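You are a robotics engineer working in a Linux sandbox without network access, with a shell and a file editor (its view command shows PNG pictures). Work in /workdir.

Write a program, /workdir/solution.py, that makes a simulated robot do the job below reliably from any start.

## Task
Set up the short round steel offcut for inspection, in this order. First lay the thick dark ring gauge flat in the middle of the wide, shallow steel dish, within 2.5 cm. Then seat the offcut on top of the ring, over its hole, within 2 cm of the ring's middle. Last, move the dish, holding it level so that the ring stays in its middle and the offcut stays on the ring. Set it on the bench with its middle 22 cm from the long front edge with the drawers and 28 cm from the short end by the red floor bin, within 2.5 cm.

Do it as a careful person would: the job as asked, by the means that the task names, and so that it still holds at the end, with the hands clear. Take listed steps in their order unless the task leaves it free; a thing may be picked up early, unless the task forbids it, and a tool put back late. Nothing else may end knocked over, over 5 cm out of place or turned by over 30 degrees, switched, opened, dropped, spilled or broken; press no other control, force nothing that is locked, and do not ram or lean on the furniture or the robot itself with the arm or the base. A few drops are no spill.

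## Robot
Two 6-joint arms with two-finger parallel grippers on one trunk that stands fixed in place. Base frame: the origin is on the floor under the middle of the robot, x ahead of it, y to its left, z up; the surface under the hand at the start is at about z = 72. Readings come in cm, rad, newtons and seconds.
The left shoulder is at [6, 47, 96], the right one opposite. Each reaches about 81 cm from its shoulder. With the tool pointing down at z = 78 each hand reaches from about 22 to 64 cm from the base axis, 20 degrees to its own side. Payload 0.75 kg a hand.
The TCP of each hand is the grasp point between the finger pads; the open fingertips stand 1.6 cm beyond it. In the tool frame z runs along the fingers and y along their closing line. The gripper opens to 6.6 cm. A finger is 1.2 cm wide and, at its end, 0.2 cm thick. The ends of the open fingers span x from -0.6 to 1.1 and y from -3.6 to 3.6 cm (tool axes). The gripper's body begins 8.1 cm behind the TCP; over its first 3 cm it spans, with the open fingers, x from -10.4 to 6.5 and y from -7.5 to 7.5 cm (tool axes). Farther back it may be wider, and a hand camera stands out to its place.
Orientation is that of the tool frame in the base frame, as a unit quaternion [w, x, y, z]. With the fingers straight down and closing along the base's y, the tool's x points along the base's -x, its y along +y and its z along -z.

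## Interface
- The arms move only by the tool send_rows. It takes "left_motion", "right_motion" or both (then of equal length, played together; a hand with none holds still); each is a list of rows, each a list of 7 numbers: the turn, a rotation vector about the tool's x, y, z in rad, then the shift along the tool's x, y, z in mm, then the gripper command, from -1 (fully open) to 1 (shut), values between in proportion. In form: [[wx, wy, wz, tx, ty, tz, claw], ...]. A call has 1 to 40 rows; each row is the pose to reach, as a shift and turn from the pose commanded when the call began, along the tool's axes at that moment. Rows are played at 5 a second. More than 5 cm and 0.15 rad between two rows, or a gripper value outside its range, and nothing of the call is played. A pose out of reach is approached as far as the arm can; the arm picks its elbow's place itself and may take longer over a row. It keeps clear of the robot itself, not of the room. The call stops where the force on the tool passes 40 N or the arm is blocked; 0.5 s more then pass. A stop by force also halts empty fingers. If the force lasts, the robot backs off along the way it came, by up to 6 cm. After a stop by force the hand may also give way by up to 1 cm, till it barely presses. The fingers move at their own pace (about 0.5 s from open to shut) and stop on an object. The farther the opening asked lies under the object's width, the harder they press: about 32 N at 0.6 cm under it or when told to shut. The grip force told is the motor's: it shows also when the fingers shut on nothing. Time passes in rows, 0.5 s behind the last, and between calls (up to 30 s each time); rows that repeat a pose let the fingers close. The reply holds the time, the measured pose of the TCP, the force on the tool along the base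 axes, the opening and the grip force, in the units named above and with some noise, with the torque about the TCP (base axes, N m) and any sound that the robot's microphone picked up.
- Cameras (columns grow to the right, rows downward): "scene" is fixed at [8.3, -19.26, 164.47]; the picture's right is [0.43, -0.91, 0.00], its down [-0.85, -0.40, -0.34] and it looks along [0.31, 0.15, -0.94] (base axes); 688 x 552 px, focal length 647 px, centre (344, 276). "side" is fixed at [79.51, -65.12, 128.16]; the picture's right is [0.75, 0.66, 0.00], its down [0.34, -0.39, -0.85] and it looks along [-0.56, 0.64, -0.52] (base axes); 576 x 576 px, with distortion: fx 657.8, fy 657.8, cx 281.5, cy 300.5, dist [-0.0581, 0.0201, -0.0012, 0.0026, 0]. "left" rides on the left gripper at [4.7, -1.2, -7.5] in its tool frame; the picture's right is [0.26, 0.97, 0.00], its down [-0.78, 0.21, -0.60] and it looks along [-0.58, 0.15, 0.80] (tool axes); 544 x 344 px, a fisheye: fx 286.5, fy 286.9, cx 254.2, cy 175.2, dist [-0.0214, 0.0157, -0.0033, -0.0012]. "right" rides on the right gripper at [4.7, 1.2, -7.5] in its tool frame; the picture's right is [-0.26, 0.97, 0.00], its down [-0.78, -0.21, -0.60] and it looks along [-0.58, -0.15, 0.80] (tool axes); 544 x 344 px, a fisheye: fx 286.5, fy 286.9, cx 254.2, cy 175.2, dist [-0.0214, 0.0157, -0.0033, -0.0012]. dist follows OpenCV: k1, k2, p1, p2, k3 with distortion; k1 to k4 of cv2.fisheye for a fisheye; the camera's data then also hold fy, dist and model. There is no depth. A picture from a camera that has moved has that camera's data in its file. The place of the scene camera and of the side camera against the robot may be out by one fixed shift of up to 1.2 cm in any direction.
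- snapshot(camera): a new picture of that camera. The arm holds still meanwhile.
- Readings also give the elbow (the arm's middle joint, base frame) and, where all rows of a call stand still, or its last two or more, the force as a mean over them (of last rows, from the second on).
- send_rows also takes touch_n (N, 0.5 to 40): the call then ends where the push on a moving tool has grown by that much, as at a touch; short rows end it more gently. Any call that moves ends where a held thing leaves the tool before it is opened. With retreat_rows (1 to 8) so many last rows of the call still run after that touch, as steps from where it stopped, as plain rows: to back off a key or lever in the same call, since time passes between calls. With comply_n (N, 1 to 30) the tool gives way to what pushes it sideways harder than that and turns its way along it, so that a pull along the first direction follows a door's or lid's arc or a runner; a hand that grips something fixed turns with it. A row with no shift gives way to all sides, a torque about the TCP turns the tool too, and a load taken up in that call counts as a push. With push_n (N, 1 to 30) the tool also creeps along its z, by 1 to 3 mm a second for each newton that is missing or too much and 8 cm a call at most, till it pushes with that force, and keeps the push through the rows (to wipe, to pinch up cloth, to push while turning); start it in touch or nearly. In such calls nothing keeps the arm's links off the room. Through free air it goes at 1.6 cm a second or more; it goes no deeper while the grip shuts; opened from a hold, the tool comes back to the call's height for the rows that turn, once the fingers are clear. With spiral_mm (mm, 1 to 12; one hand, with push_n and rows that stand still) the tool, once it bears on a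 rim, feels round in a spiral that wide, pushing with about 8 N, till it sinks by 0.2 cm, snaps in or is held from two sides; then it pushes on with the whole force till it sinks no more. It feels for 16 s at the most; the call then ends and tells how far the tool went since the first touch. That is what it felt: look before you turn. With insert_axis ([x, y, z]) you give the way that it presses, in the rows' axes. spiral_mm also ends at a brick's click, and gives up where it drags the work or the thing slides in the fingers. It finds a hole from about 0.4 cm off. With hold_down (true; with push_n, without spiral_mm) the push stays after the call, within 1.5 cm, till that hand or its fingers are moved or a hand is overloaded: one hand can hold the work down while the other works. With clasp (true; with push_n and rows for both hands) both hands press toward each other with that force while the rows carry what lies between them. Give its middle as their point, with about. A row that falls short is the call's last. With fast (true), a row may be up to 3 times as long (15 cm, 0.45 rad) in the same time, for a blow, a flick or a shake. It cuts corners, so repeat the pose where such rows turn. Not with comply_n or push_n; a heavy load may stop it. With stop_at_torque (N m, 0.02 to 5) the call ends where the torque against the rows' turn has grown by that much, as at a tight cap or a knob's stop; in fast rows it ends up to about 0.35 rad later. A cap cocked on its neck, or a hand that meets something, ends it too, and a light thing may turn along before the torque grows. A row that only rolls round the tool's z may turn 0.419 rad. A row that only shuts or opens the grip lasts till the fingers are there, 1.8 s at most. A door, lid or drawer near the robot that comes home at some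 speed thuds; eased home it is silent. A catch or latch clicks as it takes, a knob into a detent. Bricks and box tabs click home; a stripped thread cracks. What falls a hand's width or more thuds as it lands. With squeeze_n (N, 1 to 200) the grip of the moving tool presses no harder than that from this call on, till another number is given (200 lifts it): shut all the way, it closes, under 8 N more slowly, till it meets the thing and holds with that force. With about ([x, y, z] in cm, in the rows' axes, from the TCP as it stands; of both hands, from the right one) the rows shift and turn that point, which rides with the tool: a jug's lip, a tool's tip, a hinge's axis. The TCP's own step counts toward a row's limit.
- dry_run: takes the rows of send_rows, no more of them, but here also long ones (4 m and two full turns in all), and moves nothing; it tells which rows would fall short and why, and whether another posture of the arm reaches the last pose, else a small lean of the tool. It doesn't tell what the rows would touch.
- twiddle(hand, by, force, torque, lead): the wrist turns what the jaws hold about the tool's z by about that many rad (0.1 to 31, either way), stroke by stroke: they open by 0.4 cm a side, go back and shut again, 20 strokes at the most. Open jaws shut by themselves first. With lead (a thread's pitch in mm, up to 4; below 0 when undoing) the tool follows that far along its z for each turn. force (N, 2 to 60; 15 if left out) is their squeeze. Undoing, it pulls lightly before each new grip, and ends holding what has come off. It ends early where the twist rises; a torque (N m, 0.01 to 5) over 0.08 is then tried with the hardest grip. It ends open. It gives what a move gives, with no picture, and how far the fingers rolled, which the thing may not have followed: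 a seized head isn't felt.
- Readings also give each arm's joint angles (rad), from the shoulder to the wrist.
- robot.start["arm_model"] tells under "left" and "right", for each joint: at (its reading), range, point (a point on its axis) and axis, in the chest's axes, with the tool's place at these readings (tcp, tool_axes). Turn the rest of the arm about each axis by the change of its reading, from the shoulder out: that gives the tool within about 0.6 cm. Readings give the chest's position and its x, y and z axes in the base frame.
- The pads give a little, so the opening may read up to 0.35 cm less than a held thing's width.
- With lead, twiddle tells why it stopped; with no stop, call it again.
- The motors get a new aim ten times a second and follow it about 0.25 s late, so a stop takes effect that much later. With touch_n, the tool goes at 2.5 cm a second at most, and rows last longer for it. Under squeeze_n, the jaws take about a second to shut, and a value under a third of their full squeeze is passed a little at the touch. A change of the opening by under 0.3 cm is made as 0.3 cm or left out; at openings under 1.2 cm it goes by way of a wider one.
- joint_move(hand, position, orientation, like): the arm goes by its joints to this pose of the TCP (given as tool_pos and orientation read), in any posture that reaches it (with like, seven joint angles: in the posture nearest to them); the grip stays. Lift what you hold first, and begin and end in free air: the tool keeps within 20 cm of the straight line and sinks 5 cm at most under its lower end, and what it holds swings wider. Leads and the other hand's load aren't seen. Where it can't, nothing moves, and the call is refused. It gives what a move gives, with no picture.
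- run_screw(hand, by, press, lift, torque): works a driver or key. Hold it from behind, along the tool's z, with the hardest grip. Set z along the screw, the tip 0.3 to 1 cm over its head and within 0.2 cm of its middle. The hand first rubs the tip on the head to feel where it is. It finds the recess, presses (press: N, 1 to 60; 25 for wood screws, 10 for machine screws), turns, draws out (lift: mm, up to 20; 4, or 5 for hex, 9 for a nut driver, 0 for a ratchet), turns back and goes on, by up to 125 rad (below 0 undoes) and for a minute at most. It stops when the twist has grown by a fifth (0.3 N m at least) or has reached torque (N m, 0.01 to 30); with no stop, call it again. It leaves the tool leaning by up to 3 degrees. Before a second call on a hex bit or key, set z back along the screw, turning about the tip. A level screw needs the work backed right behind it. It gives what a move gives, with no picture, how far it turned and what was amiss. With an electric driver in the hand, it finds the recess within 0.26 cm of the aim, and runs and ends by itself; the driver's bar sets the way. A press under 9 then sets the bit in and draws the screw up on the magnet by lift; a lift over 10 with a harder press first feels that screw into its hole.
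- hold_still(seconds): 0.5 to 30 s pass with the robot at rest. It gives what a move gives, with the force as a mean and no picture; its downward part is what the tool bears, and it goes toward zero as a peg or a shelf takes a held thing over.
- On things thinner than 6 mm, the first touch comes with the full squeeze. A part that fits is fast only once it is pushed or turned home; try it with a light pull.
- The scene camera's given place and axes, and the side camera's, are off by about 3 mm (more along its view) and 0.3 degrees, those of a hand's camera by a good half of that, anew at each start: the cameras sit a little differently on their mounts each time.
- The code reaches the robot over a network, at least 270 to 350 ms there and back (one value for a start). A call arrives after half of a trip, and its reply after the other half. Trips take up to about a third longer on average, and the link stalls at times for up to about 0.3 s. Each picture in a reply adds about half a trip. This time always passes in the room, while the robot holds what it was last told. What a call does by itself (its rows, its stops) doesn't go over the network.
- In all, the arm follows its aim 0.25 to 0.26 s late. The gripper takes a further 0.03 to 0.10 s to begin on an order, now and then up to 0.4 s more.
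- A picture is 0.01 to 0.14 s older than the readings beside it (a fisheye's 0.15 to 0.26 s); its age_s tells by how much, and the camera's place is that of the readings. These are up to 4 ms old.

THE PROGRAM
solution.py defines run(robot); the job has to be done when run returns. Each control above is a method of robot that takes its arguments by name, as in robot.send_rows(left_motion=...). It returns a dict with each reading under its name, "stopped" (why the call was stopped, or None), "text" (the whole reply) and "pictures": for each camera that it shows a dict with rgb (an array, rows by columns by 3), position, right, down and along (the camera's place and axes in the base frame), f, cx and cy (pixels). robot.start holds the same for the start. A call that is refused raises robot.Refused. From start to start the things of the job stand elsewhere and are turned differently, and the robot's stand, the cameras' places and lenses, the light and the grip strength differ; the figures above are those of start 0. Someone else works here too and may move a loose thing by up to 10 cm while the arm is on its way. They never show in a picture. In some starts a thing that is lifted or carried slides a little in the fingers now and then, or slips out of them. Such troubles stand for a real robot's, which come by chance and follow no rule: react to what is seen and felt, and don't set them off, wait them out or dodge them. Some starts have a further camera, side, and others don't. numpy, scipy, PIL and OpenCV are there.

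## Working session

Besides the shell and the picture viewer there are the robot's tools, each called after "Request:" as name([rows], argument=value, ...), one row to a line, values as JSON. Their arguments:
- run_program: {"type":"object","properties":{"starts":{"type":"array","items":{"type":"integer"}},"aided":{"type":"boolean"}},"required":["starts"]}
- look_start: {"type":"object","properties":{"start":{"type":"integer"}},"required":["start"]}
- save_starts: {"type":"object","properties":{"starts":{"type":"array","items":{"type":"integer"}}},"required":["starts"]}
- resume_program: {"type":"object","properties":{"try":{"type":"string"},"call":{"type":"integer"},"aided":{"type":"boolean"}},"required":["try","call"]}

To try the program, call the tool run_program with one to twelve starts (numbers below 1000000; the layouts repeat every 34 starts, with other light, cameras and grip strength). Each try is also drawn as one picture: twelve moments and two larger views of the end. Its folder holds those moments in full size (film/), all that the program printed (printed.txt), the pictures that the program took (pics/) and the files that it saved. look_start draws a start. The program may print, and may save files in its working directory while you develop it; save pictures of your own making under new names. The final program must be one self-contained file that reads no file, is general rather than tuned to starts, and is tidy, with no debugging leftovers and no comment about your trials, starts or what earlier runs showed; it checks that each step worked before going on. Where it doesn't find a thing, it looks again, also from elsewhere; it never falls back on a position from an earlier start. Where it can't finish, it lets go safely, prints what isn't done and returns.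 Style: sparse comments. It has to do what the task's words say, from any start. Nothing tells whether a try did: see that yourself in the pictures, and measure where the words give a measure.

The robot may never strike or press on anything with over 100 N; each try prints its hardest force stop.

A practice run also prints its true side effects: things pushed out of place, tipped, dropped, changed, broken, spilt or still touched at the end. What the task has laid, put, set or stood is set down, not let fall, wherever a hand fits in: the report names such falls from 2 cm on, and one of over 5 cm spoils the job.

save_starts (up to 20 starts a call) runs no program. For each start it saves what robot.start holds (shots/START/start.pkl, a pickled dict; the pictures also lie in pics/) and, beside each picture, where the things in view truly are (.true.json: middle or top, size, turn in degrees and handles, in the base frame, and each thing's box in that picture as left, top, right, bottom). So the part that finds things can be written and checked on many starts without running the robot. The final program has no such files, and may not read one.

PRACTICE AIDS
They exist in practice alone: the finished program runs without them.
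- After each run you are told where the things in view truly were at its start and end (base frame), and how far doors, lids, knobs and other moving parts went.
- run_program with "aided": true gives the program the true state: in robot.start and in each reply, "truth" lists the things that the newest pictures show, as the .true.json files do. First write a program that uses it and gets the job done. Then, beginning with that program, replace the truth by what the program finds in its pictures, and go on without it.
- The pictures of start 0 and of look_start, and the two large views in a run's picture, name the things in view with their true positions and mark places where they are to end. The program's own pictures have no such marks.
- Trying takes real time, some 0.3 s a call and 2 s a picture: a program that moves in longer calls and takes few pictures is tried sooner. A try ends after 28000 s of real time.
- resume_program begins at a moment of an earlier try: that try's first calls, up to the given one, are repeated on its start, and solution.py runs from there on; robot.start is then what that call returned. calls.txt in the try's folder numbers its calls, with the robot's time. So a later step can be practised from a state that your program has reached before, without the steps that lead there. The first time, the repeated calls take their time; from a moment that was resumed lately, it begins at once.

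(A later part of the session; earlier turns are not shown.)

```bash
cd /workdir; mkdir -p dev; cat > dev/summ.py <<'E'
import pickle,json,glob,os,numpy as np
for i in sorted(int(x) for x in os.listdir('shots')):
    s=pickle.load(open(f'shots/{i}/start.pkl','rb'))
    T={}
    for f in glob.glob(f'shots/{i}/pics/*.true.json'):
        for t in json.load(open(f))['things']:
            T.setdefault(t['name'],t)
    print(i,list(s['pictures']),'L',s['left_tool_pos'],'R',s['right_tool_pos'],'cam',s['pictures']['scene']['position'],s['pictures']['scene']['along'],s['pictures']['scene']['f'],s['pictures']['scene']['rgb'].shape)
    for n in ['thread ring gauge','steel parts dish','steel offcut','steel bench top']:
        t=T.get(n)
        print('    ',n,t and {k:v for k,v in t.items() if k not in('name','box')})
    print('    ',[n for n in T if 'switch' not in n and 'button' not in n][4:])
E
python3 dev/summ.py
```

```text
0 ['scene', 'right', 'left', 'side'] L [34.81, 6.49, 97.59] R [41.98, -34.39, 101.25] cam [  8.3  -19.26 164.47] [ 0.3108  0.1459 -0.9392] 647.3 (552, 688, 3)
     thread ring gauge {'centre': [51.6, 4.3, 73.2], 'size': [5.3, 5.0, 2.4], 'yaw': -104.0, 'tilt': 0, 'foot_top_z': [72.0, 74.4]}
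     steel parts dish {'centre': [37.8, -34.8, 74.1], 'size': [15.0, 14.6, 4.2], 'yaw': -86.0, 'tilt': 0, 'foot_top_z': [72.0, 76.2]}
     steel offcut {'centre': [46.4, -5.9, 72.7], 'size': [2.2, 2.2, 1.4], 'yaw': 91.0, 'tilt': 0, 'foot_top_z': [72.0, 73.4]}
     steel bench top {'top': [54.0, -60.0, 72.0], 'size': [66.0, 196.0], 'yaw': -180.0}
     ['bolt', 'bronze drive nut']
1 ['scene', 'right', 'left', 'side'] L [29.01, -0.58, 104.08] R [36.04, -47.94, 99.72] cam [  3.69 -24.18 166.06] [ 0.3275  0.1339 -0.9353] 564.9 (552, 688, 3)
     thread ring gauge {'centre': [47.8, -19.4, 73.2], 'size': [5.3, 5.0, 2.4], 'yaw': -96.0, 'tilt': 0, 'foot_top_z': [72.0, 74.4]}
     steel parts dish {'centre': [33.6, -35.8, 74.1], 'size': [15.0, 14.6, 4.2], 'yaw': -101.0, 'tilt': 0, 'foot_top_z': [72.0, 76.2]}
     steel offcut {'centre': [27.5, -16.7, 72.7], 'size': [2.2, 2.2, 1.4], 'yaw': 180.0, 'tilt': 0, 'foot_top_z': [72.0, 73.4]}
     steel bench top {'top': [49.0, -65.0, 72.0], 'size': [66.0, 196.0], 'yaw': -180.0}
     ['bolt', 'red emergency stop']
2 ['scene', 'right', 'left', 'side'] L [34.91, 5.64, 102.61] R [43.0, -34.79, 93.9] cam [ 23.95 -35.21 160.48] [ 0.0133  0.3556 -0.9345] 609.7 (552, 688, 3)
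     thread ring gauge {'centre': [29.3, -3.1, 73.2], 'size': [5.3, 5.0, 2.4], 'yaw': 93.0, 'tilt': 0, 'foot_top_z': [72.0, 74.4]}
     steel parts dish {'centre': [31.0, -26.5, 74.1], 'size': [15.0, 14.6, 4.2], 'yaw': 89.0, 'tilt': 0, 'foot_top_z': [72.0, 76.2]}
     steel offcut {'centre': [37.5, -10.1, 72.7], 'size': [2.2, 2.2, 1.4], 'yaw': 112.0, 'tilt': 0, 'foot_top_z': [72.0, 73.4]}
     steel bench top None
     ['left bench drawer']
3 ['scene', 'right', 'left', 'side'] L [35.24, 3.58, 97.59] R [33.46, -34.33, 104.29] cam [  7.52 -19.82 160.  ] [ 0.2744  0.139  -0.9515] 675.3 (552, 688, 3)
     thread ring gauge {'centre': [49.4, -12.6, 73.2], 'size': [5.3, 5.0, 2.4], 'yaw': -176.0, 'tilt': 0, 'foot_top_z': [72.0, 74.4]}
     steel parts dish {'centre': [31.3, -28.2, 74.1], 'size': [15.0, 14.6, 4.2], 'yaw': -89.0, 'tilt': 0, 'foot_top_z': [72.0, 76.2]}
     steel offcut {'centre': [31.8, -2.1, 72.7], 'size': [2.2, 2.2, 1.4], 'yaw': 62.0, 'tilt': 0, 'foot_top_z': [72.0, 73.4]}
     steel bench top None
     ['left bench drawer']
4 ['scene', 'right', 'left', 'side'] L [28.99, -0.25, 104.12] R [27.99, -36.96, 94.62] cam [ 46.44 -21.33 171.62] [-0.1508  0.126  -0.9805] 599.8 (552, 688, 3)
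     thread ring gauge {'centre': [49.7, -23.5, 73.2], 'size': [5.3, 5.0, 2.4], 'yaw': 85.0, 'tilt': 0, 'foot_top_z': [72.0, 74.4]}
     steel parts dish {'centre': [42.2, -43.1, 74.1], 'size': [15.0, 14.6, 4.2], 'yaw': -11.0, 'tilt': 0, 'foot_top_z': [72.0, 76.2]}
     steel offcut {'centre': [37.1, -9.1, 72.7], 'size': [2.2, 2.2, 1.4], 'yaw': -179.0, 'tilt': 0, 'foot_top_z': [72.0, 73.4]}
     steel bench top {'top': [59.0, -60.0, 72.0], 'size': [66.0, 196.0], 'yaw': -180.0}
     ['bolt']
5 ['scene', 'right', 'left', 'side'] L [28.87, -1.86, 93.16] R [31.27, -36.82, 97.46] cam [ 28.68 -27.69 210.21] [ 0.022   0.0949 -0.9952] 713.1 (552, 688, 3)
     thread ring gauge {'centre': [48.6, -32.6, 73.2], 'size': [5.3, 5.0, 2.4], 'yaw': 108.0, 'tilt': 0, 'foot_top_z': [72.0, 74.4]}
     steel parts dish {'centre': [44.9, -47.5, 74.1], 'size': [15.0, 14.6, 4.2], 'yaw': 147.0, 'tilt': 0, 'foot_top_z': [72.0, 76.2]}
     steel offcut {'centre': [25.6, -35.9, 72.7], 'size': [2.2, 2.2, 1.4], 'yaw': 52.0, 'tilt': 0, 'foot_top_z': [72.0, 73.4]}
     steel bench top {'top': [54.0, -65.0, 72.0], 'size': [66.0, 196.0], 'yaw': -180.0}
     ['bolt', 'left bench drawer']
6 ['scene', 'right', 'left', 'side'] L [35.37, -0.11, 96.33] R [37.25, -34.61, 99.09] cam [ 60.43  -9.59 206.37] [-0.1975 -0.0433 -0.9794] 758.3 (552, 688, 3)
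     thread ring gauge {'centre': [39.5, -12.9, 73.2], 'size': [5.3, 5.0, 2.4], 'yaw': -61.0, 'tilt': 0, 'foot_top_z': [72.0, 74.4]}
     steel parts dish {'centre': [48.6, -36.9, 74.1], 'size': [15.0, 14.6, 4.2], 'yaw': -36.0, 'tilt': 0, 'foot_top_z': [72.0, 76.2]}
     steel offcut {'centre': [36.5, -6.3, 72.7], 'size': [2.2, 2.2, 1.4], 'yaw': 165.0, 'tilt': 0, 'foot_top_z': [72.0, 73.4]}
     steel bench top {'top': [54.0, -60.0, 72.0], 'size': [66.0, 196.0], 'yaw': -180.0}
     ['bolt', 'bronze drive nut']
7 ['scene', 'right', 'left', 'side'] L [28.85, -1.09, 91.02] R [36.01, -40.37, 97.65] cam [-20.76  -3.82 193.99] [ 0.4225 -0.0263 -0.906 ] 758.3 (552, 688, 3)
     thread ring gauge {'centre': [37.7, -13.9, 73.2], 'size': [5.3, 5.0, 2.4], 'yaw': -179.0, 'tilt': 0, 'foot_top_z': [72.0, 74.4]}
     steel parts dish {'centre': [29.8, -31.5, 74.1], 'size': [15.0, 14.6, 4.2], 'yaw': 163.0, 'tilt': 0, 'foot_top_z': [72.0, 76.2]}
     steel offcut {'centre': [30.2, -16.8, 72.7], 'size': [2.2, 2.2, 1.4], 'yaw': -12.0, 'tilt': 0, 'foot_top_z': [72.0, 73.4]}
     steel bench top {'top': [49.0, -60.0, 72.0], 'size': [66.0, 196.0], 'yaw': -180.0}
     ['bolt', 'red emergency stop', 'bronze drive nut']
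8 ['scene', 'right', 'left', 'side'] L [31.74, 15.83, 103.09] R [40.14, -11.49, 93.81] cam [ 12.78  -9.66 162.88] [ 0.1566  0.1697 -0.973 ] 648.0 (552, 688, 3)
     thread ring gauge {'centre': [36.0, 8.7, 73.2], 'size': [5.3, 5.0, 2.4], 'yaw': -54.0, 'tilt': 0, 'foot_top_z': [72.0, 74.4]}
     steel parts dish {'centre': [31.7, -11.9, 74.1], 'size': [15.0, 14.6, 4.2], 'yaw': 6.0, 'tilt': 0, 'foot_top_z': [72.0, 76.2]}
     steel offcut {'centre': [24.3, 4.6, 72.7], 'size': [2.2, 2.2, 1.4], 'yaw': 89.0, 'tilt': 0, 'foot_top_z': [72.0, 73.4]}
     steel bench top {'top': [54.0, -55.0, 72.0], 'size': [66.0, 196.0], 'yaw': 180.0}
     ['bolt', 'left bench drawer', 'bronze drive nut']
9 ['scene', 'right', 'left', 'side'] L [28.83, -3.09, 97.02] R [28.05, -38.72, 102.74] cam [ 34.78  -4.93 172.96] [-0.0324 -0.0753 -0.9966] 591.6 (552, 688, 3)
     thread ring gauge {'centre': [49.4, -3.5, 73.2], 'size': [5.3, 5.0, 2.4], 'yaw': -52.0, 'tilt': 0, 'foot_top_z': [72.0, 74.4]}
     steel parts dish {'centre': [40.6, -42.3, 74.1], 'size': [15.0, 14.6, 4.2], 'yaw': -49.0, 'tilt': 0, 'foot_top_z': [72.0, 76.2]}
     steel offcut {'centre': [36.5, -27.4, 72.7], 'size': [2.2, 2.2, 1.4], 'yaw': 86.0, 'tilt': 0, 'foot_top_z': [72.0, 73.4]}
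     steel bench top {'top': [59.0, -60.0, 72.0], 'size': [66.0, 196.0], 'yaw': -180.0}
     ['bolt', 'left bench drawer']
10 ['scene', 'right', 'left', 'side'] L [40.29, 57.76, 89.97] R [32.75, -39.91, 96.33] cam [  8.2    1.26 183.58] [ 0.205   0.0229 -0.9785] 526.0 (552, 688, 3)
     thread ring gauge {'centre': [39.7, -11.0, 73.2], 'size': [5.3, 5.0, 2.4], 'yaw': 133.0, 'tilt': 0, 'foot_top_z': [72.0, 74.4]}
     steel parts dish {'centre': [33.3, -35.2, 74.1], 'size': [15.0, 14.6, 4.2], 'yaw': -99.0, 'tilt': 0, 'foot_top_z': [72.0, 76.2]}
     steel offcut {'centre': [32.6, -20.9, 72.7], 'size': [2.2, 2.2, 1.4], 'yaw': 147.0, 'tilt': 0, 'foot_top_z': [72.0, 73.4]}
     steel bench top {'top': [54.0, -55.0, 72.0], 'size': [66.0, 196.0], 'yaw': -180.0}
     ['bolt', 'red emergency stop', 'oil can']
11 ['scene', 'right', 'left', 'side'] L [28.81, -2.88, 91.01] R [27.45, -36.47, 96.99] cam [ 59.12  -9.83 166.37] [-0.3403  0.0209 -0.9401] 687.4 (552, 688, 3)
     thread ring gauge {'centre': [52.2, -19.9, 73.2], 'size': [5.3, 5.0, 2.4], 'yaw': -156.0, 'tilt': 0, 'foot_top_z': [72.0, 74.4]}
     steel parts dish {'centre': [30.6, -34.1, 74.1], 'size': [15.0, 14.6, 4.2], 'yaw': -138.0, 'tilt': 0, 'foot_top_z': [72.0, 76.2]}
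     steel offcut {'centre': [33.6, -8.2, 72.7], 'size': [2.2, 2.2, 1.4], 'yaw': 40.0, 'tilt': 0, 'foot_top_z': [72.0, 73.4]}
     steel bench top None
     ['bolt', 'bronze drive nut']
12 ['scene', 'right', 'left', 'side'] L [28.81, -1.82, 91.05] R [35.77, -41.33, 100.82] cam [ 31.85  -0.83 174.84] [-0.0043 -0.2168 -0.9762] 663.3 (552, 688, 3)
     thread ring gauge {'centre': [35.2, -30.2, 73.2], 'size': [5.3, 5.0, 2.4], 'yaw': -90.0, 'tilt': 0, 'foot_top_z': [72.0, 74.4]}
     steel parts dish {'centre': [42.8, -44.7, 74.1], 'size': [15.0, 14.6, 4.2], 'yaw': -61.0, 'tilt': 0, 'foot_top_z': [72.0, 76.2]}
     steel offcut {'centre': [40.2, -24.7, 72.7], 'size': [2.2, 2.2, 1.4], 'yaw': 23.0, 'tilt': 0, 'foot_top_z': [72.0, 73.4]}
     steel bench top {'top': [49.0, -65.0, 72.0], 'size': [66.0, 196.0], 'yaw': 180.0}
     ['bolt', 'bronze drive nut', 'red emergency stop']
13 ['scene', 'right', 'left', 'side'] L [28.84, 3.06, 104.19] R [33.09, -30.8, 96.61] cam [ 46.54   0.36 169.98] [-0.0716 -0.0989 -0.9925] 664.3 (552, 688, 3)
     thread ring gauge {'centre': [48.8, -4.2, 73.2], 'size': [5.3, 5.0, 2.4], 'yaw': -50.0, 'tilt': 0, 'foot_top_z': [72.0, 74.4]}
     steel parts dish {'centre': [57.8, -31.6, 74.1], 'size': [15.0, 14.6, 4.2], 'yaw': 16.0, 'tilt': 0, 'foot_top_z': [72.0, 76.2]}
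     steel offcut {'centre': [51.8, 2.4, 72.7], 'size': [2.2, 2.2, 1.4], 'yaw': 132.0, 'tilt': 0, 'foot_top_z': [72.0, 73.4]}
     steel bench top {'top': [59.0, -60.0, 72.0], 'size': [66.0, 196.0], 'yaw': 180.0}
     ['left bench drawer']
14 ['scene', 'right', 'left', 'side'] L [28.95, -1.23, 96.92] R [33.72, -34.59, 100.45] cam [  5.2   13.53 199.91] [ 0.1541 -0.1427 -0.9777] 758.3 (552, 688, 3)
     thread ring gauge {'centre': [28.9, -9.6, 73.2], 'size': [5.3, 5.0, 2.4], 'yaw': -55.0, 'tilt': 0, 'foot_top_z': [72.0, 74.4]}
     steel parts dish {'centre': [33.5, -35.0, 74.1], 'size': [15.0, 14.6, 4.2], 'yaw': 86.0, 'tilt': 0, 'foot_top_z': [72.0, 76.2]}
     steel offcut {'centre': [23.4, 0.0, 72.7], 'size': [2.2, 2.2, 1.4], 'yaw': 105.0, 'tilt': 0, 'foot_top_z': [72.0, 73.4]}
     steel bench top None
     ['left bench drawer']
15 ['scene', 'right', 'left', 'side'] L [28.85, -1.63, 91.08] R [35.9, -33.41, 99.97] cam [  8.03  -5.15 168.41] [ 0.1937 -0.02   -0.9809] 758.3 (552, 688, 3)
     thread ring gauge {'centre': [36.3, -16.4, 73.2], 'size': [5.3, 5.0, 2.4], 'yaw': 71.0, 'tilt': 0, 'foot_top_z': [72.0, 74.4]}
     steel parts dish {'centre': [38.4, -34.5, 74.1], 'size': [15.0, 14.6, 4.2], 'yaw': -91.0, 'tilt': 0, 'foot_top_z': [72.0, 76.2]}
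     steel offcut {'centre': [29.3, -6.3, 72.7], 'size': [2.2, 2.2, 1.4], 'yaw': -44.0, 'tilt': 0, 'foot_top_z': [72.0, 73.4]}
     steel bench top None
     ['bolt', 'red emergency stop']
16 ['scene', 'right', 'left', 'side'] L [28.92, -1.48, 96.27] R [31.16, -40.25, 97.01] cam [ 46.83  -5.83 166.07] [-0.2674 -0.0821 -0.9601] 634.3 (552, 688, 3)
     thread ring gauge {'centre': [24.5, -12.4, 73.2], 'size': [5.3, 5.0, 2.4], 'yaw': -177.0, 'tilt': 0, 'foot_top_z': [72.0, 74.4]}
     steel parts dish {'centre': [40.0, -38.2, 74.1], 'size': [15.0, 14.6, 4.2], 'yaw': -36.0, 'tilt': 0, 'foot_top_z': [72.0, 76.2]}
     steel offcut {'centre': [29.3, -5.1, 72.7], 'size': [2.2, 2.2, 1.4], 'yaw': 84.0, 'tilt': 0, 'foot_top_z': [72.0, 73.4]}
     steel bench top None
     ['left bench drawer']
17 ['scene', 'right', 'left', 'side'] L [34.54, 7.79, 99.97] R [42.99, -33.68, 94.23] cam [ 59.74 -18.95 161.49] [-0.2808  0.1645 -0.9456] 580.8 (552, 688, 3)
     thread ring gauge {'centre': [44.5, -8.3, 73.2], 'size': [5.3, 5.0, 2.4], 'yaw': -12.0, 'tilt': 0, 'foot_top_z': [72.0, 74.4]}
     steel parts dish {'centre': [56.2, -25.1, 74.1], 'size': [15.0, 14.6, 4.2], 'yaw': 103.0, 'tilt': 0, 'foot_top_z': [72.0, 76.2]}
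     steel offcut {'centre': [29.7, -12.7, 72.7], 'size': [2.2, 2.2, 1.4], 'yaw': -42.0, 'tilt': 0, 'foot_top_z': [72.0, 73.4]}
     steel bench top {'top': [59.0, -65.0, 72.0], 'size': [66.0, 196.0], 'yaw': 180.0}
     ['bolt', 'left bench drawer', 'bronze drive nut']
18 ['scene', 'right', 'left', 'side'] L [28.81, -2.42, 91.03] R [26.92, -36.5, 97.81] cam [ 26.82 -17.51 178.62] [ 0.0529 -0.0252 -0.9983] 615.9 (552, 688, 3)
     thread ring gauge {'centre': [33.6, -13.2, 73.2], 'size': [5.3, 5.0, 2.4], 'yaw': 101.0, 'tilt': 0, 'foot_top_z': [72.0, 74.4]}
     steel parts dish {'centre': [47.5, -47.3, 74.1], 'size': [15.0, 14.6, 4.2], 'yaw': -104.0, 'tilt': 0, 'foot_top_z': [72.0, 76.2]}
     steel offcut {'centre': [37.8, -23.0, 72.7], 'size': [2.2, 2.2, 1.4], 'yaw': 61.0, 'tilt': 0, 'foot_top_z': [72.0, 73.4]}
     steel bench top {'top': [49.0, -60.0, 72.0], 'size': [66.0, 196.0], 'yaw': -180.0}
     ['bolt', 'bronze drive nut']
19 ['scene', 'right', 'left', 'side'] L [28.92, 2.25, 104.1] R [34.37, -39.83, 100.07] cam [ 59.51 -13.3  167.05] [-0.2805  0.0095 -0.9598] 664.2 (552, 688, 3)
     thread ring gauge {'centre': [49.0, -7.9, 73.2], 'size': [5.3, 5.0, 2.4], 'yaw': 77.0, 'tilt': 0, 'foot_top_z': [72.0, 74.4]}
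     steel parts dish {'centre': [50.8, -32.3, 74.1], 'size': [15.0, 14.6, 4.2], 'yaw': -166.0, 'tilt': 0, 'foot_top_z': [72.0, 76.2]}
     steel offcut {'centre': [36.5, -24.2, 72.7], 'size': [2.2, 2.2, 1.4], 'yaw': 54.0, 'tilt': 0, 'foot_top_z': [72.0, 73.4]}
     steel bench top {'top': [54.0, -60.0, 72.0], 'size': [66.0, 196.0], 'yaw': -180.0}
     ['red emergency stop']
20 ['scene', 'right', 'left', 'side'] L [29.0, -1.13, 104.11] R [24.29, -37.5, 102.78] cam [ 55.57 -19.02 171.97] [-0.2601  0.0755 -0.9626] 655.6 (552, 688, 3)
     thread ring gauge {'centre': [30.2, -22.7, 73.2], 'size': [5.3, 5.0, 2.4], 'yaw': 37.0, 'tilt': 0, 'foot_top_z': [72.0, 74.4]}
     steel parts dish {'centre': [43.5, -44.4, 74.1], 'size': [15.0, 14.6, 4.2], 'yaw': -77.0, 'tilt': 0, 'foot_top_z': [72.0, 76.2]}
     steel offcut {'centre': [26.3, -37.7, 72.7], 'size': [2.2, 2.2, 1.4], 'yaw': 158.0, 'tilt': 0, 'foot_top_z': [72.0, 73.4]}
     steel bench top {'top': [54.0, -60.0, 72.0], 'size': [66.0, 196.0], 'yaw': -180.0}
     ['bolt']
21 ['scene', 'right', 'left', 'side'] L [28.93, -1.64, 97.41] R [35.18, -40.81, 104.11] cam [ 34.22 -14.9  168.67] [-0.0528  0.0793 -0.9955] 594.5 (552, 688, 3)
     thread ring gauge {'centre': [49.3, -16.8, 73.2], 'size': [5.3, 5.0, 2.4], 'yaw': -131.0, 'tilt': 0, 'foot_top_z': [72.0, 74.4]}
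     steel parts dish {'centre': [35.6, -34.6, 74.1], 'size': [15.0, 14.6, 4.2], 'yaw': -13.0, 'tilt': 0, 'foot_top_z': [72.0, 76.2]}
     steel offcut {'centre': [30.0, -8.5, 72.7], 'size': [2.2, 2.2, 1.4], 'yaw': 153.0, 'tilt': 0, 'foot_top_z': [72.0, 73.4]}
     steel bench top {'top': [54.0, -60.0, 72.0], 'size': [66.0, 196.0], 'yaw': 180.0}
     ['bolt', 'left bench drawer']
22 ['scene', 'right', 'left', 'side'] L [28.96, -1.19, 104.08] R [28.9, -34.01, 99.48] cam [ 50.64 -23.93 168.56] [-0.199   0.2085 -0.9576] 637.1 (552, 688, 3)
     thread ring gauge {'centre': [55.1, -18.8, 73.2], 'size': [5.3, 5.0, 2.4], 'yaw': 109.0, 'tilt': 0, 'foot_top_z': [72.0, 74.4]}
     steel parts dish {'centre': [44.6, -33.8, 74.1], 'size': [15.0, 14.6, 4.2], 'yaw': -104.0, 'tilt': 0, 'foot_top_z': [72.0, 76.2]}
     steel offcut {'centre': [45.8, -18.8, 72.7], 'size': [2.2, 2.2, 1.4], 'yaw': 133.0, 'tilt': 0, 'foot_top_z': [72.0, 73.4]}
     steel bench top {'top': [59.0, -60.0, 72.0], 'size': [66.0, 196.0], 'yaw': -180.0}
     ['bolt']
23 ['scene', 'right', 'left', 'side'] L [28.96, 0.73, 104.05] R [30.64, -35.86, 102.99] cam [ 62.24 -16.99 173.35] [-0.2852  0.0627 -0.9564] 705.6 (552, 688, 3)
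     thread ring gauge {'centre': [42.4, -8.2, 73.2], 'size': [5.3, 5.0, 2.4], 'yaw': -142.0, 'tilt': 0, 'foot_top_z': [72.0, 74.4]}
     steel parts dish {'centre': [50.3, -39.0, 74.1], 'size': [15.0, 14.6, 4.2], 'yaw': 40.0, 'tilt': 0, 'foot_top_z': [72.0, 76.2]}
     steel offcut {'centre': [38.8, -16.7, 72.7], 'size': [2.2, 2.2, 1.4], 'yaw': 144.0, 'tilt': 0, 'foot_top_z': [72.0, 73.4]}
     steel bench top {'top': [54.0, -55.0, 72.0], 'size': [66.0, 196.0], 'yaw': -180.0}
     ['bolt']
24 ['scene', 'right', 'left', 'side'] L [29.04, 0.13, 104.1] R [41.13, -38.03, 96.34] cam [ 56.09 -16.81 168.31] [-0.2529  0.0972 -0.9626] 601.7 (552, 688, 3)
     thread ring gauge {'centre': [47.8, -11.0, 73.2], 'size': [5.3, 5.0, 2.4], 'yaw': 24.0, 'tilt': 0, 'foot_top_z': [72.0, 74.4]}
     steel parts dish {'centre': [50.0, -39.4, 74.1], 'size': [15.0, 14.6, 4.2], 'yaw': 168.0, 'tilt': 0, 'foot_top_z': [72.0, 76.2]}
     steel offcut {'centre': [28.9, -14.6, 72.7], 'size': [2.2, 2.2, 1.4], 'yaw': 90.0, 'tilt': 0, 'foot_top_z': [72.0, 73.4]}
     steel bench top {'top': [54.0, -60.0, 72.0], 'size': [66.0, 196.0], 'yaw': 180.0}
     ['red emergency stop']
25 ['scene', 'right', 'left', 'side'] L [35.36, 0.7, 98.65] R [31.17, -46.08, 100.59] cam [ 44.63 -12.32 174.56] [-0.2228  0.0084 -0.9748] 688.8 (552, 688, 3)
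     thread ring gauge {'centre': [41.8, -13.0, 73.2], 'size': [5.3, 5.0, 2.4], 'yaw': -109.0, 'tilt': 0, 'foot_top_z': [72.0, 74.4]}
     steel parts dish {'centre': [29.8, -41.9, 74.1], 'size': [15.0, 14.6, 4.2], 'yaw': 141.0, 'tilt': 0, 'foot_top_z': [72.0, 76.2]}
     steel offcut {'centre': [31.2, -10.5, 72.7], 'size': [2.2, 2.2, 1.4], 'yaw': 153.0, 'tilt': 0, 'foot_top_z': [72.0, 73.4]}
     steel bench top {'top': [54.0, -55.0, 72.0], 'size': [66.0, 196.0], 'yaw': -180.0}
     ['bolt', 'left bench drawer', 'red emergency stop', 'bronze drive nut']
26 ['scene', 'right', 'left', 'side'] L [28.91, -1.19, 91.07] R [43.73, -38.11, 93.52] cam [ 49.17 -20.98 200.24] [-0.205   0.1245 -0.9708] 758.3 (552, 688, 3)
     thread ring gauge {'centre': [30.0, -15.1, 73.2], 'size': [5.3, 5.0, 2.4], 'yaw': -86.0, 'tilt': 0, 'foot_top_z': [72.0, 74.4]}
     steel parts dish {'centre': [36.3, -28.4, 74.1], 'size': [15.0, 14.6, 4.2], 'yaw': -16.0, 'tilt': 0, 'foot_top_z': [72.0, 76.2]}
     steel offcut {'centre': [28.5, -7.1, 72.7], 'size': [2.2, 2.2, 1.4], 'yaw': 2.0, 'tilt': 0, 'foot_top_z': [72.0, 73.4]}
     steel bench top {'top': [49.0, -60.0, 72.0], 'size': [66.0, 196.0], 'yaw': 180.0}
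     ['bolt']
27 ['scene', 'right', 'left', 'side'] L [34.67, 7.1, 99.46] R [38.39, -24.75, 95.48] cam [ 28.15 -38.69 167.02] [-0.058   0.3285 -0.9427] 596.2 (552, 688, 3)
     thread ring gauge {'centre': [46.2, 12.0, 73.2], 'size': [5.3, 5.0, 2.4], 'yaw': 22.0, 'tilt': 0, 'foot_top_z': [72.0, 74.4]}
     steel parts dish {'centre': [42.4, -31.2, 74.1], 'size': [15.0, 14.6, 4.2], 'yaw': 95.0, 'tilt': 0, 'foot_top_z': [72.0, 76.2]}
     steel offcut {'centre': [23.3, -9.2, 72.7], 'size': [2.2, 2.2, 1.4], 'yaw': -59.0, 'tilt': 0, 'foot_top_z': [72.0, 73.4]}
     steel bench top None
     ['left bench drawer', 'bronze drive nut']
28 ['scene', 'right', 'left', 'side'] L [28.62, -4.21, 91.07] R [36.43, -39.69, 94.92] cam [ 58.35 -31.55 207.63] [-0.237   0.0758 -0.9685] 758.3 (552, 688, 3)
     thread ring gauge {'centre': [38.5, -14.3, 73.2], 'size': [5.3, 5.0, 2.4], 'yaw': 3.0, 'tilt': 0, 'foot_top_z': [72.0, 74.4]}
     steel parts dish {'centre': [40.9, -52.7, 74.1], 'size': [15.0, 14.6, 4.2], 'yaw': 93.0, 'tilt': 0, 'foot_top_z': [72.0, 76.2]}
     steel offcut {'centre': [27.9, -23.9, 72.7], 'size': [2.2, 2.2, 1.4], 'yaw': -47.0, 'tilt': 0, 'foot_top_z': [72.0, 73.4]}
     steel bench top {'top': [49.0, -65.0, 72.0], 'size': [66.0, 196.0], 'yaw': 180.0}
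     ['bolt', 'bronze drive nut']
29 ['scene', 'right', 'left', 'side'] L [35.39, 1.01, 98.63] R [31.26, -31.56, 93.67] cam [ 14.79 -12.19 163.27] [ 0.2135  0.0364 -0.9763] 687.6 (552, 688, 3)
     thread ring gauge {'centre': [49.3, -7.9, 73.2], 'size': [5.3, 5.0, 2.4], 'yaw': 127.0, 'tilt': 0, 'foot_top_z': [72.0, 74.4]}
     steel parts dish {'centre': [45.2, -32.6, 74.1], 'size': [15.0, 14.6, 4.2], 'yaw': -10.0, 'tilt': 0, 'foot_top_z': [72.0, 76.2]}
     steel offcut {'centre': [30.4, -2.1, 72.7], 'size': [2.2, 2.2, 1.4], 'yaw': -38.0, 'tilt': 0, 'foot_top_z': [72.0, 73.4]}
     steel bench top None
     ['left bench drawer', 'bronze drive nut']
30 ['scene', 'right', 'left', 'side'] L [40.78, 55.82, 89.93] R [33.79, -45.12, 97.64] cam [ -5.62  -5.71 180.82] [ 0.3369  0.0507 -0.9402] 537.2 (552, 688, 3)
     thread ring gauge {'centre': [41.2, -8.6, 73.2], 'size': [5.3, 5.0, 2.4], 'yaw': 84.0, 'tilt': 0, 'foot_top_z': [72.0, 74.4]}
     steel parts dish {'centre': [31.0, -39.1, 74.1], 'size': [15.0, 14.6, 4.2], 'yaw': 102.0, 'tilt': 0, 'foot_top_z': [72.0, 76.2]}
     steel offcut {'centre': [31.2, -19.2, 72.7], 'size': [2.2, 2.2, 1.4], 'yaw': 166.0, 'tilt': 0, 'foot_top_z': [72.0, 73.4]}
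     steel bench top {'top': [49.0, -60.0, 72.0], 'size': [66.0, 196.0], 'yaw': -180.0}
     ['red emergency stop', 'oil can']
31 ['scene', 'right', 'left', 'side'] L [29.02, -1.04, 104.04] R [32.78, -35.9, 103.46] cam [ 36.89 -30.17 172.42] [-0.0609  0.1258 -0.9902] 570.9 (552, 688, 3)
     thread ring gauge {'centre': [36.9, -6.2, 73.2], 'size': [5.3, 5.0, 2.4], 'yaw': 49.0, 'tilt': 0, 'foot_top_z': [72.0, 74.4]}
     steel parts dish {'centre': [41.5, -44.8, 74.1], 'size': [15.0, 14.6, 4.2], 'yaw': -37.0, 'tilt': 0, 'foot_top_z': [72.0, 76.2]}
     steel offcut {'centre': [42.6, -12.9, 72.7], 'size': [2.2, 2.2, 1.4], 'yaw': 101.0, 'tilt': 0, 'foot_top_z': [72.0, 73.4]}
     steel bench top {'top': [54.0, -65.0, 72.0], 'size': [66.0, 196.0], 'yaw': -180.0}
     ['bolt']
32 ['scene', 'right', 'left', 'side'] L [35.18, 4.19, 102.3] R [39.1, -38.07, 95.29] cam [ 51.05 -14.46 158.21] [-0.3225  0.0929 -0.942 ] 736.1 (552, 688, 3)
     thread ring gauge {'centre': [45.6, -10.4, 73.2], 'size': [5.3, 5.0, 2.4], 'yaw': -29.0, 'tilt': 0, 'foot_top_z': [72.0, 74.4]}
     steel parts dish {'centre': [29.9, -24.3, 74.1], 'size': [15.0, 14.6, 4.2], 'yaw': -99.0, 'tilt': 0, 'foot_top_z': [72.0, 76.2]}
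     steel offcut {'centre': [37.2, -3.1, 72.7], 'size': [2.2, 2.2, 1.4], 'yaw': 153.0, 'tilt': 0, 'foot_top_z': [72.0, 73.4]}
     steel bench top None
     ['bronze drive nut']
33 ['scene', 'right', 'left', 'side'] L [34.07, 9.58, 100.07] R [36.12, -21.07, 99.6] cam [ 34.75 -26.67 165.14] [-0.0852  0.2208 -0.9716] 572.9 (552, 688, 3)
     thread ring gauge {'centre': [45.6, 0.7, 73.2], 'size': [5.3, 5.0, 2.4], 'yaw': -159.0, 'tilt': 0, 'foot_top_z': [72.0, 74.4]}
     steel parts dish {'centre': [50.9, -28.4, 74.1], 'size': [15.0, 14.6, 4.2], 'yaw': 88.0, 'tilt': 0, 'foot_top_z': [72.0, 76.2]}
     steel offcut {'centre': [23.7, -0.8, 72.7], 'size': [2.2, 2.2, 1.4], 'yaw': -150.0, 'tilt': 0, 'foot_top_z': [72.0, 73.4]}
     steel bench top {'top': [54.0, -60.0, 72.0], 'size': [66.0, 196.0], 'yaw': 180.0}
     ['bolt', 'left bench drawer']
34 ['scene', 'right', 'left', 'side'] L [34.59, 7.78, 98.4] R [44.71, -35.11, 95.9] cam [ -4.22 -26.98 196.49] [ 0.3247  0.1765 -0.9292] 758.3 (552, 688, 3)
     thread ring gauge {'centre': [51.6, 4.3, 73.2], 'size': [5.3, 5.0, 2.4], 'yaw': -104.0, 'tilt': 0, 'foot_top_z': [72.0, 74.4]}
     steel parts dish {'centre': [37.8, -34.8, 74.1], 'size': [15.0, 14.6, 4.2], 'yaw': -86.0, 'tilt': 0, 'foot_top_z': [72.0, 76.2]}
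     steel offcut {'centre': [46.4, -5.9, 72.7], 'size': [2.2, 2.2, 1.4], 'yaw': 91.0, 'tilt': 0, 'foot_top_z': [72.0, 73.4]}
     steel bench top {'top': [54.0, -60.0, 72.0], 'size': [66.0, 196.0], 'yaw': 180.0}
     ['bolt', 'bronze drive nut']
35 ['scene', 'right', 'left', 'side'] L [28.83, -1.38, 91.04] R [27.82, -38.57, 103.87] cam [ 48.43   0.37 165.28] [-0.2553 -0.2007 -0.9458] 758.3 (552, 688, 3)
     thread ring gauge {'centre': [47.8, -19.4, 73.2], 'size': [5.3, 5.0, 2.4], 'yaw': -96.0, 'tilt': 0, 'foot_top_z': [72.0, 74.4]}
     steel parts dish {'centre': [33.6, -35.8, 74.1], 'size': [15.0, 14.6, 4.2], 'yaw': -101.0, 'tilt': 0, 'foot_top_z': [72.0, 76.2]}
     steel offcut {'centre': [27.5, -16.7, 72.7], 'size': [2.2, 2.2, 1.4], 'yaw': 180.0, 'tilt': 0, 'foot_top_z': [72.0, 73.4]}
     steel bench top {'top': [49.0, -65.0, 72.0], 'size': [66.0, 196.0], 'yaw': -180.0}
     ['bolt', 'bronze drive nut']
36 ['scene', 'right', 'left', 'side'] L [28.98, 0.12, 104.1] R [39.7, -38.28, 94.63] cam [ 22.89 -27.9  163.42] [ 0.0056  0.273  -0.962 ] 615.7 (552, 688, 3)
     thread ring gauge {'centre': [29.3, -3.1, 73.2], 'size': [5.3, 5.0, 2.4], 'yaw': 93.0, 'tilt': 0, 'foot_top_z': [72.0, 74.4]}
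     steel parts dish {'centre': [31.0, -26.5, 74.1], 'size': [15.0, 14.6, 4.2], 'yaw': 89.0, 'tilt': 0, 'foot_top_z': [72.0, 76.2]}
     steel offcut {'centre': [37.5, -10.1, 72.7], 'size': [2.2, 2.2, 1.4], 'yaw': 112.0, 'tilt': 0, 'foot_top_z': [72.0, 73.4]}
     steel bench top None
     ['red emergency stop', 'left bench drawer']
37 ['scene', 'right', 'left', 'side'] L [35.33, 1.64, 95.35] R [45.41, -35.79, 96.8] cam [ 74.34 -14.98 191.02] [-0.3968  0.0682 -0.9154] 758.3 (552, 688, 3)
     thread ring gauge {'centre': [49.4, -12.6, 73.2], 'size': [5.3, 5.0, 2.4], 'yaw': -176.0, 'tilt': 0, 'foot_top_z': [72.0, 74.4]}
     steel parts dish {'centre': [31.3, -28.2, 74.1], 'size': [15.0, 14.6, 4.2], 'yaw': -89.0, 'tilt': 0, 'foot_top_z': [72.0, 76.2]}
     steel offcut {'centre': [31.8, -2.1, 72.7], 'size': [2.2, 2.2, 1.4], 'yaw': 62.0, 'tilt': 0, 'foot_top_z': [72.0, 73.4]}
     steel bench top {'top': [59.0, -60.0, 72.0], 'size': [66.0, 196.0], 'yaw': -180.0}
     ['bolt', 'left bench drawer']
38 ['scene', 'right', 'left', 'side'] L [29.0, 0.93, 104.13] R [42.88, -41.59, 95.71] cam [ 15.87 -28.53 169.7 ] [ 0.2309  0.1938 -0.9535] 672.0 (552, 688, 3)
     thread ring gauge {'centre': [49.7, -23.5, 73.2], 'size': [5.3, 5.0, 2.4], 'yaw': 85.0, 'tilt': 0, 'foot_top_z': [72.0, 74.4]}
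     steel parts dish {'centre': [42.2, -43.1, 74.1], 'size': [15.0, 14.6, 4.2], 'yaw': -11.0, 'tilt': 0, 'foot_top_z': [72.0, 76.2]}
     steel offcut {'centre': [37.1, -9.1, 72.7], 'size': [2.2, 2.2, 1.4], 'yaw': -179.0, 'tilt': 0, 'foot_top_z': [72.0, 73.4]}
     steel bench top None
     ['red emergency stop']
39 ['scene', 'right', 'left', 'side'] L [28.46, -4.99, 90.94] R [37.32, -43.37, 97.43] cam [ 20.38   6.02 171.82] [ 0.1345 -0.3521 -0.9262] 679.9 (552, 688, 3)
     thread ring gauge {'centre': [48.6, -32.6, 73.2], 'size': [5.3, 5.0, 2.4], 'yaw': 108.0, 'tilt': 0, 'foot_top_z': [72.0, 74.4]}
     steel parts dish {'centre': [44.9, -47.5, 74.1], 'size': [15.0, 14.6, 4.2], 'yaw': 147.0, 'tilt': 0, 'foot_top_z': [72.0, 76.2]}
     steel offcut {'centre': [25.6, -35.9, 72.7], 'size': [2.2, 2.2, 1.4], 'yaw': 52.0, 'tilt': 0, 'foot_top_z': [72.0, 73.4]}
     steel bench top {'top': [54.0, -65.0, 72.0], 'size': [66.0, 196.0], 'yaw': -180.0}
     ['left bench drawer', 'bolt', 'red emergency stop']
```

```bash
cd /workdir; cat > dev/mont.py <<'E'
import sys,cv2,numpy as np
def mont(files,out,cols=3,scale=1.0):
    ims=[cv2.imread(f) for f in files]
    h=max(i.shape[0] for i in ims);w=max(i.shape[1] for i in ims)
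    rows=(len(ims)+cols-1)//cols
    M=np.zeros((rows*h,cols*w,3),np.uint8)
    for k,(im,f) in enumerate(zip(ims,files)):
        r,c=divmod(k,cols); M[r*h:r*h+im.shape[0],c*w:c*w+im.shape[1]]=im
        cv2.putText(M,f[-34:],(c*w+4,r*h+14),0,0.5,(0,255,255),1)
    if scale!=1: M=cv2.resize(M,None,fx=scale,fy=scale,interpolation=cv2.INTER_AREA if scale<1 else cv2.INTER_CUBIC)
    cv2.imwrite(out,M)
if __name__=='__main__':
    mont(sys.argv[4:],sys.argv[1],int(sys.argv[2]),float(sys.argv[3]))
E
python3 dev/mont.py dev/m1.png 3 0.9 shots/{1,2,3,4,5,6,7,8,9}/pics/000_scene.png;python3 dev/mont.py dev/m2.png 3 0.9 shots/{10,11,12,13,14,15,16,17,18}/pics/000_scene.png
```

```text
(no output)
```

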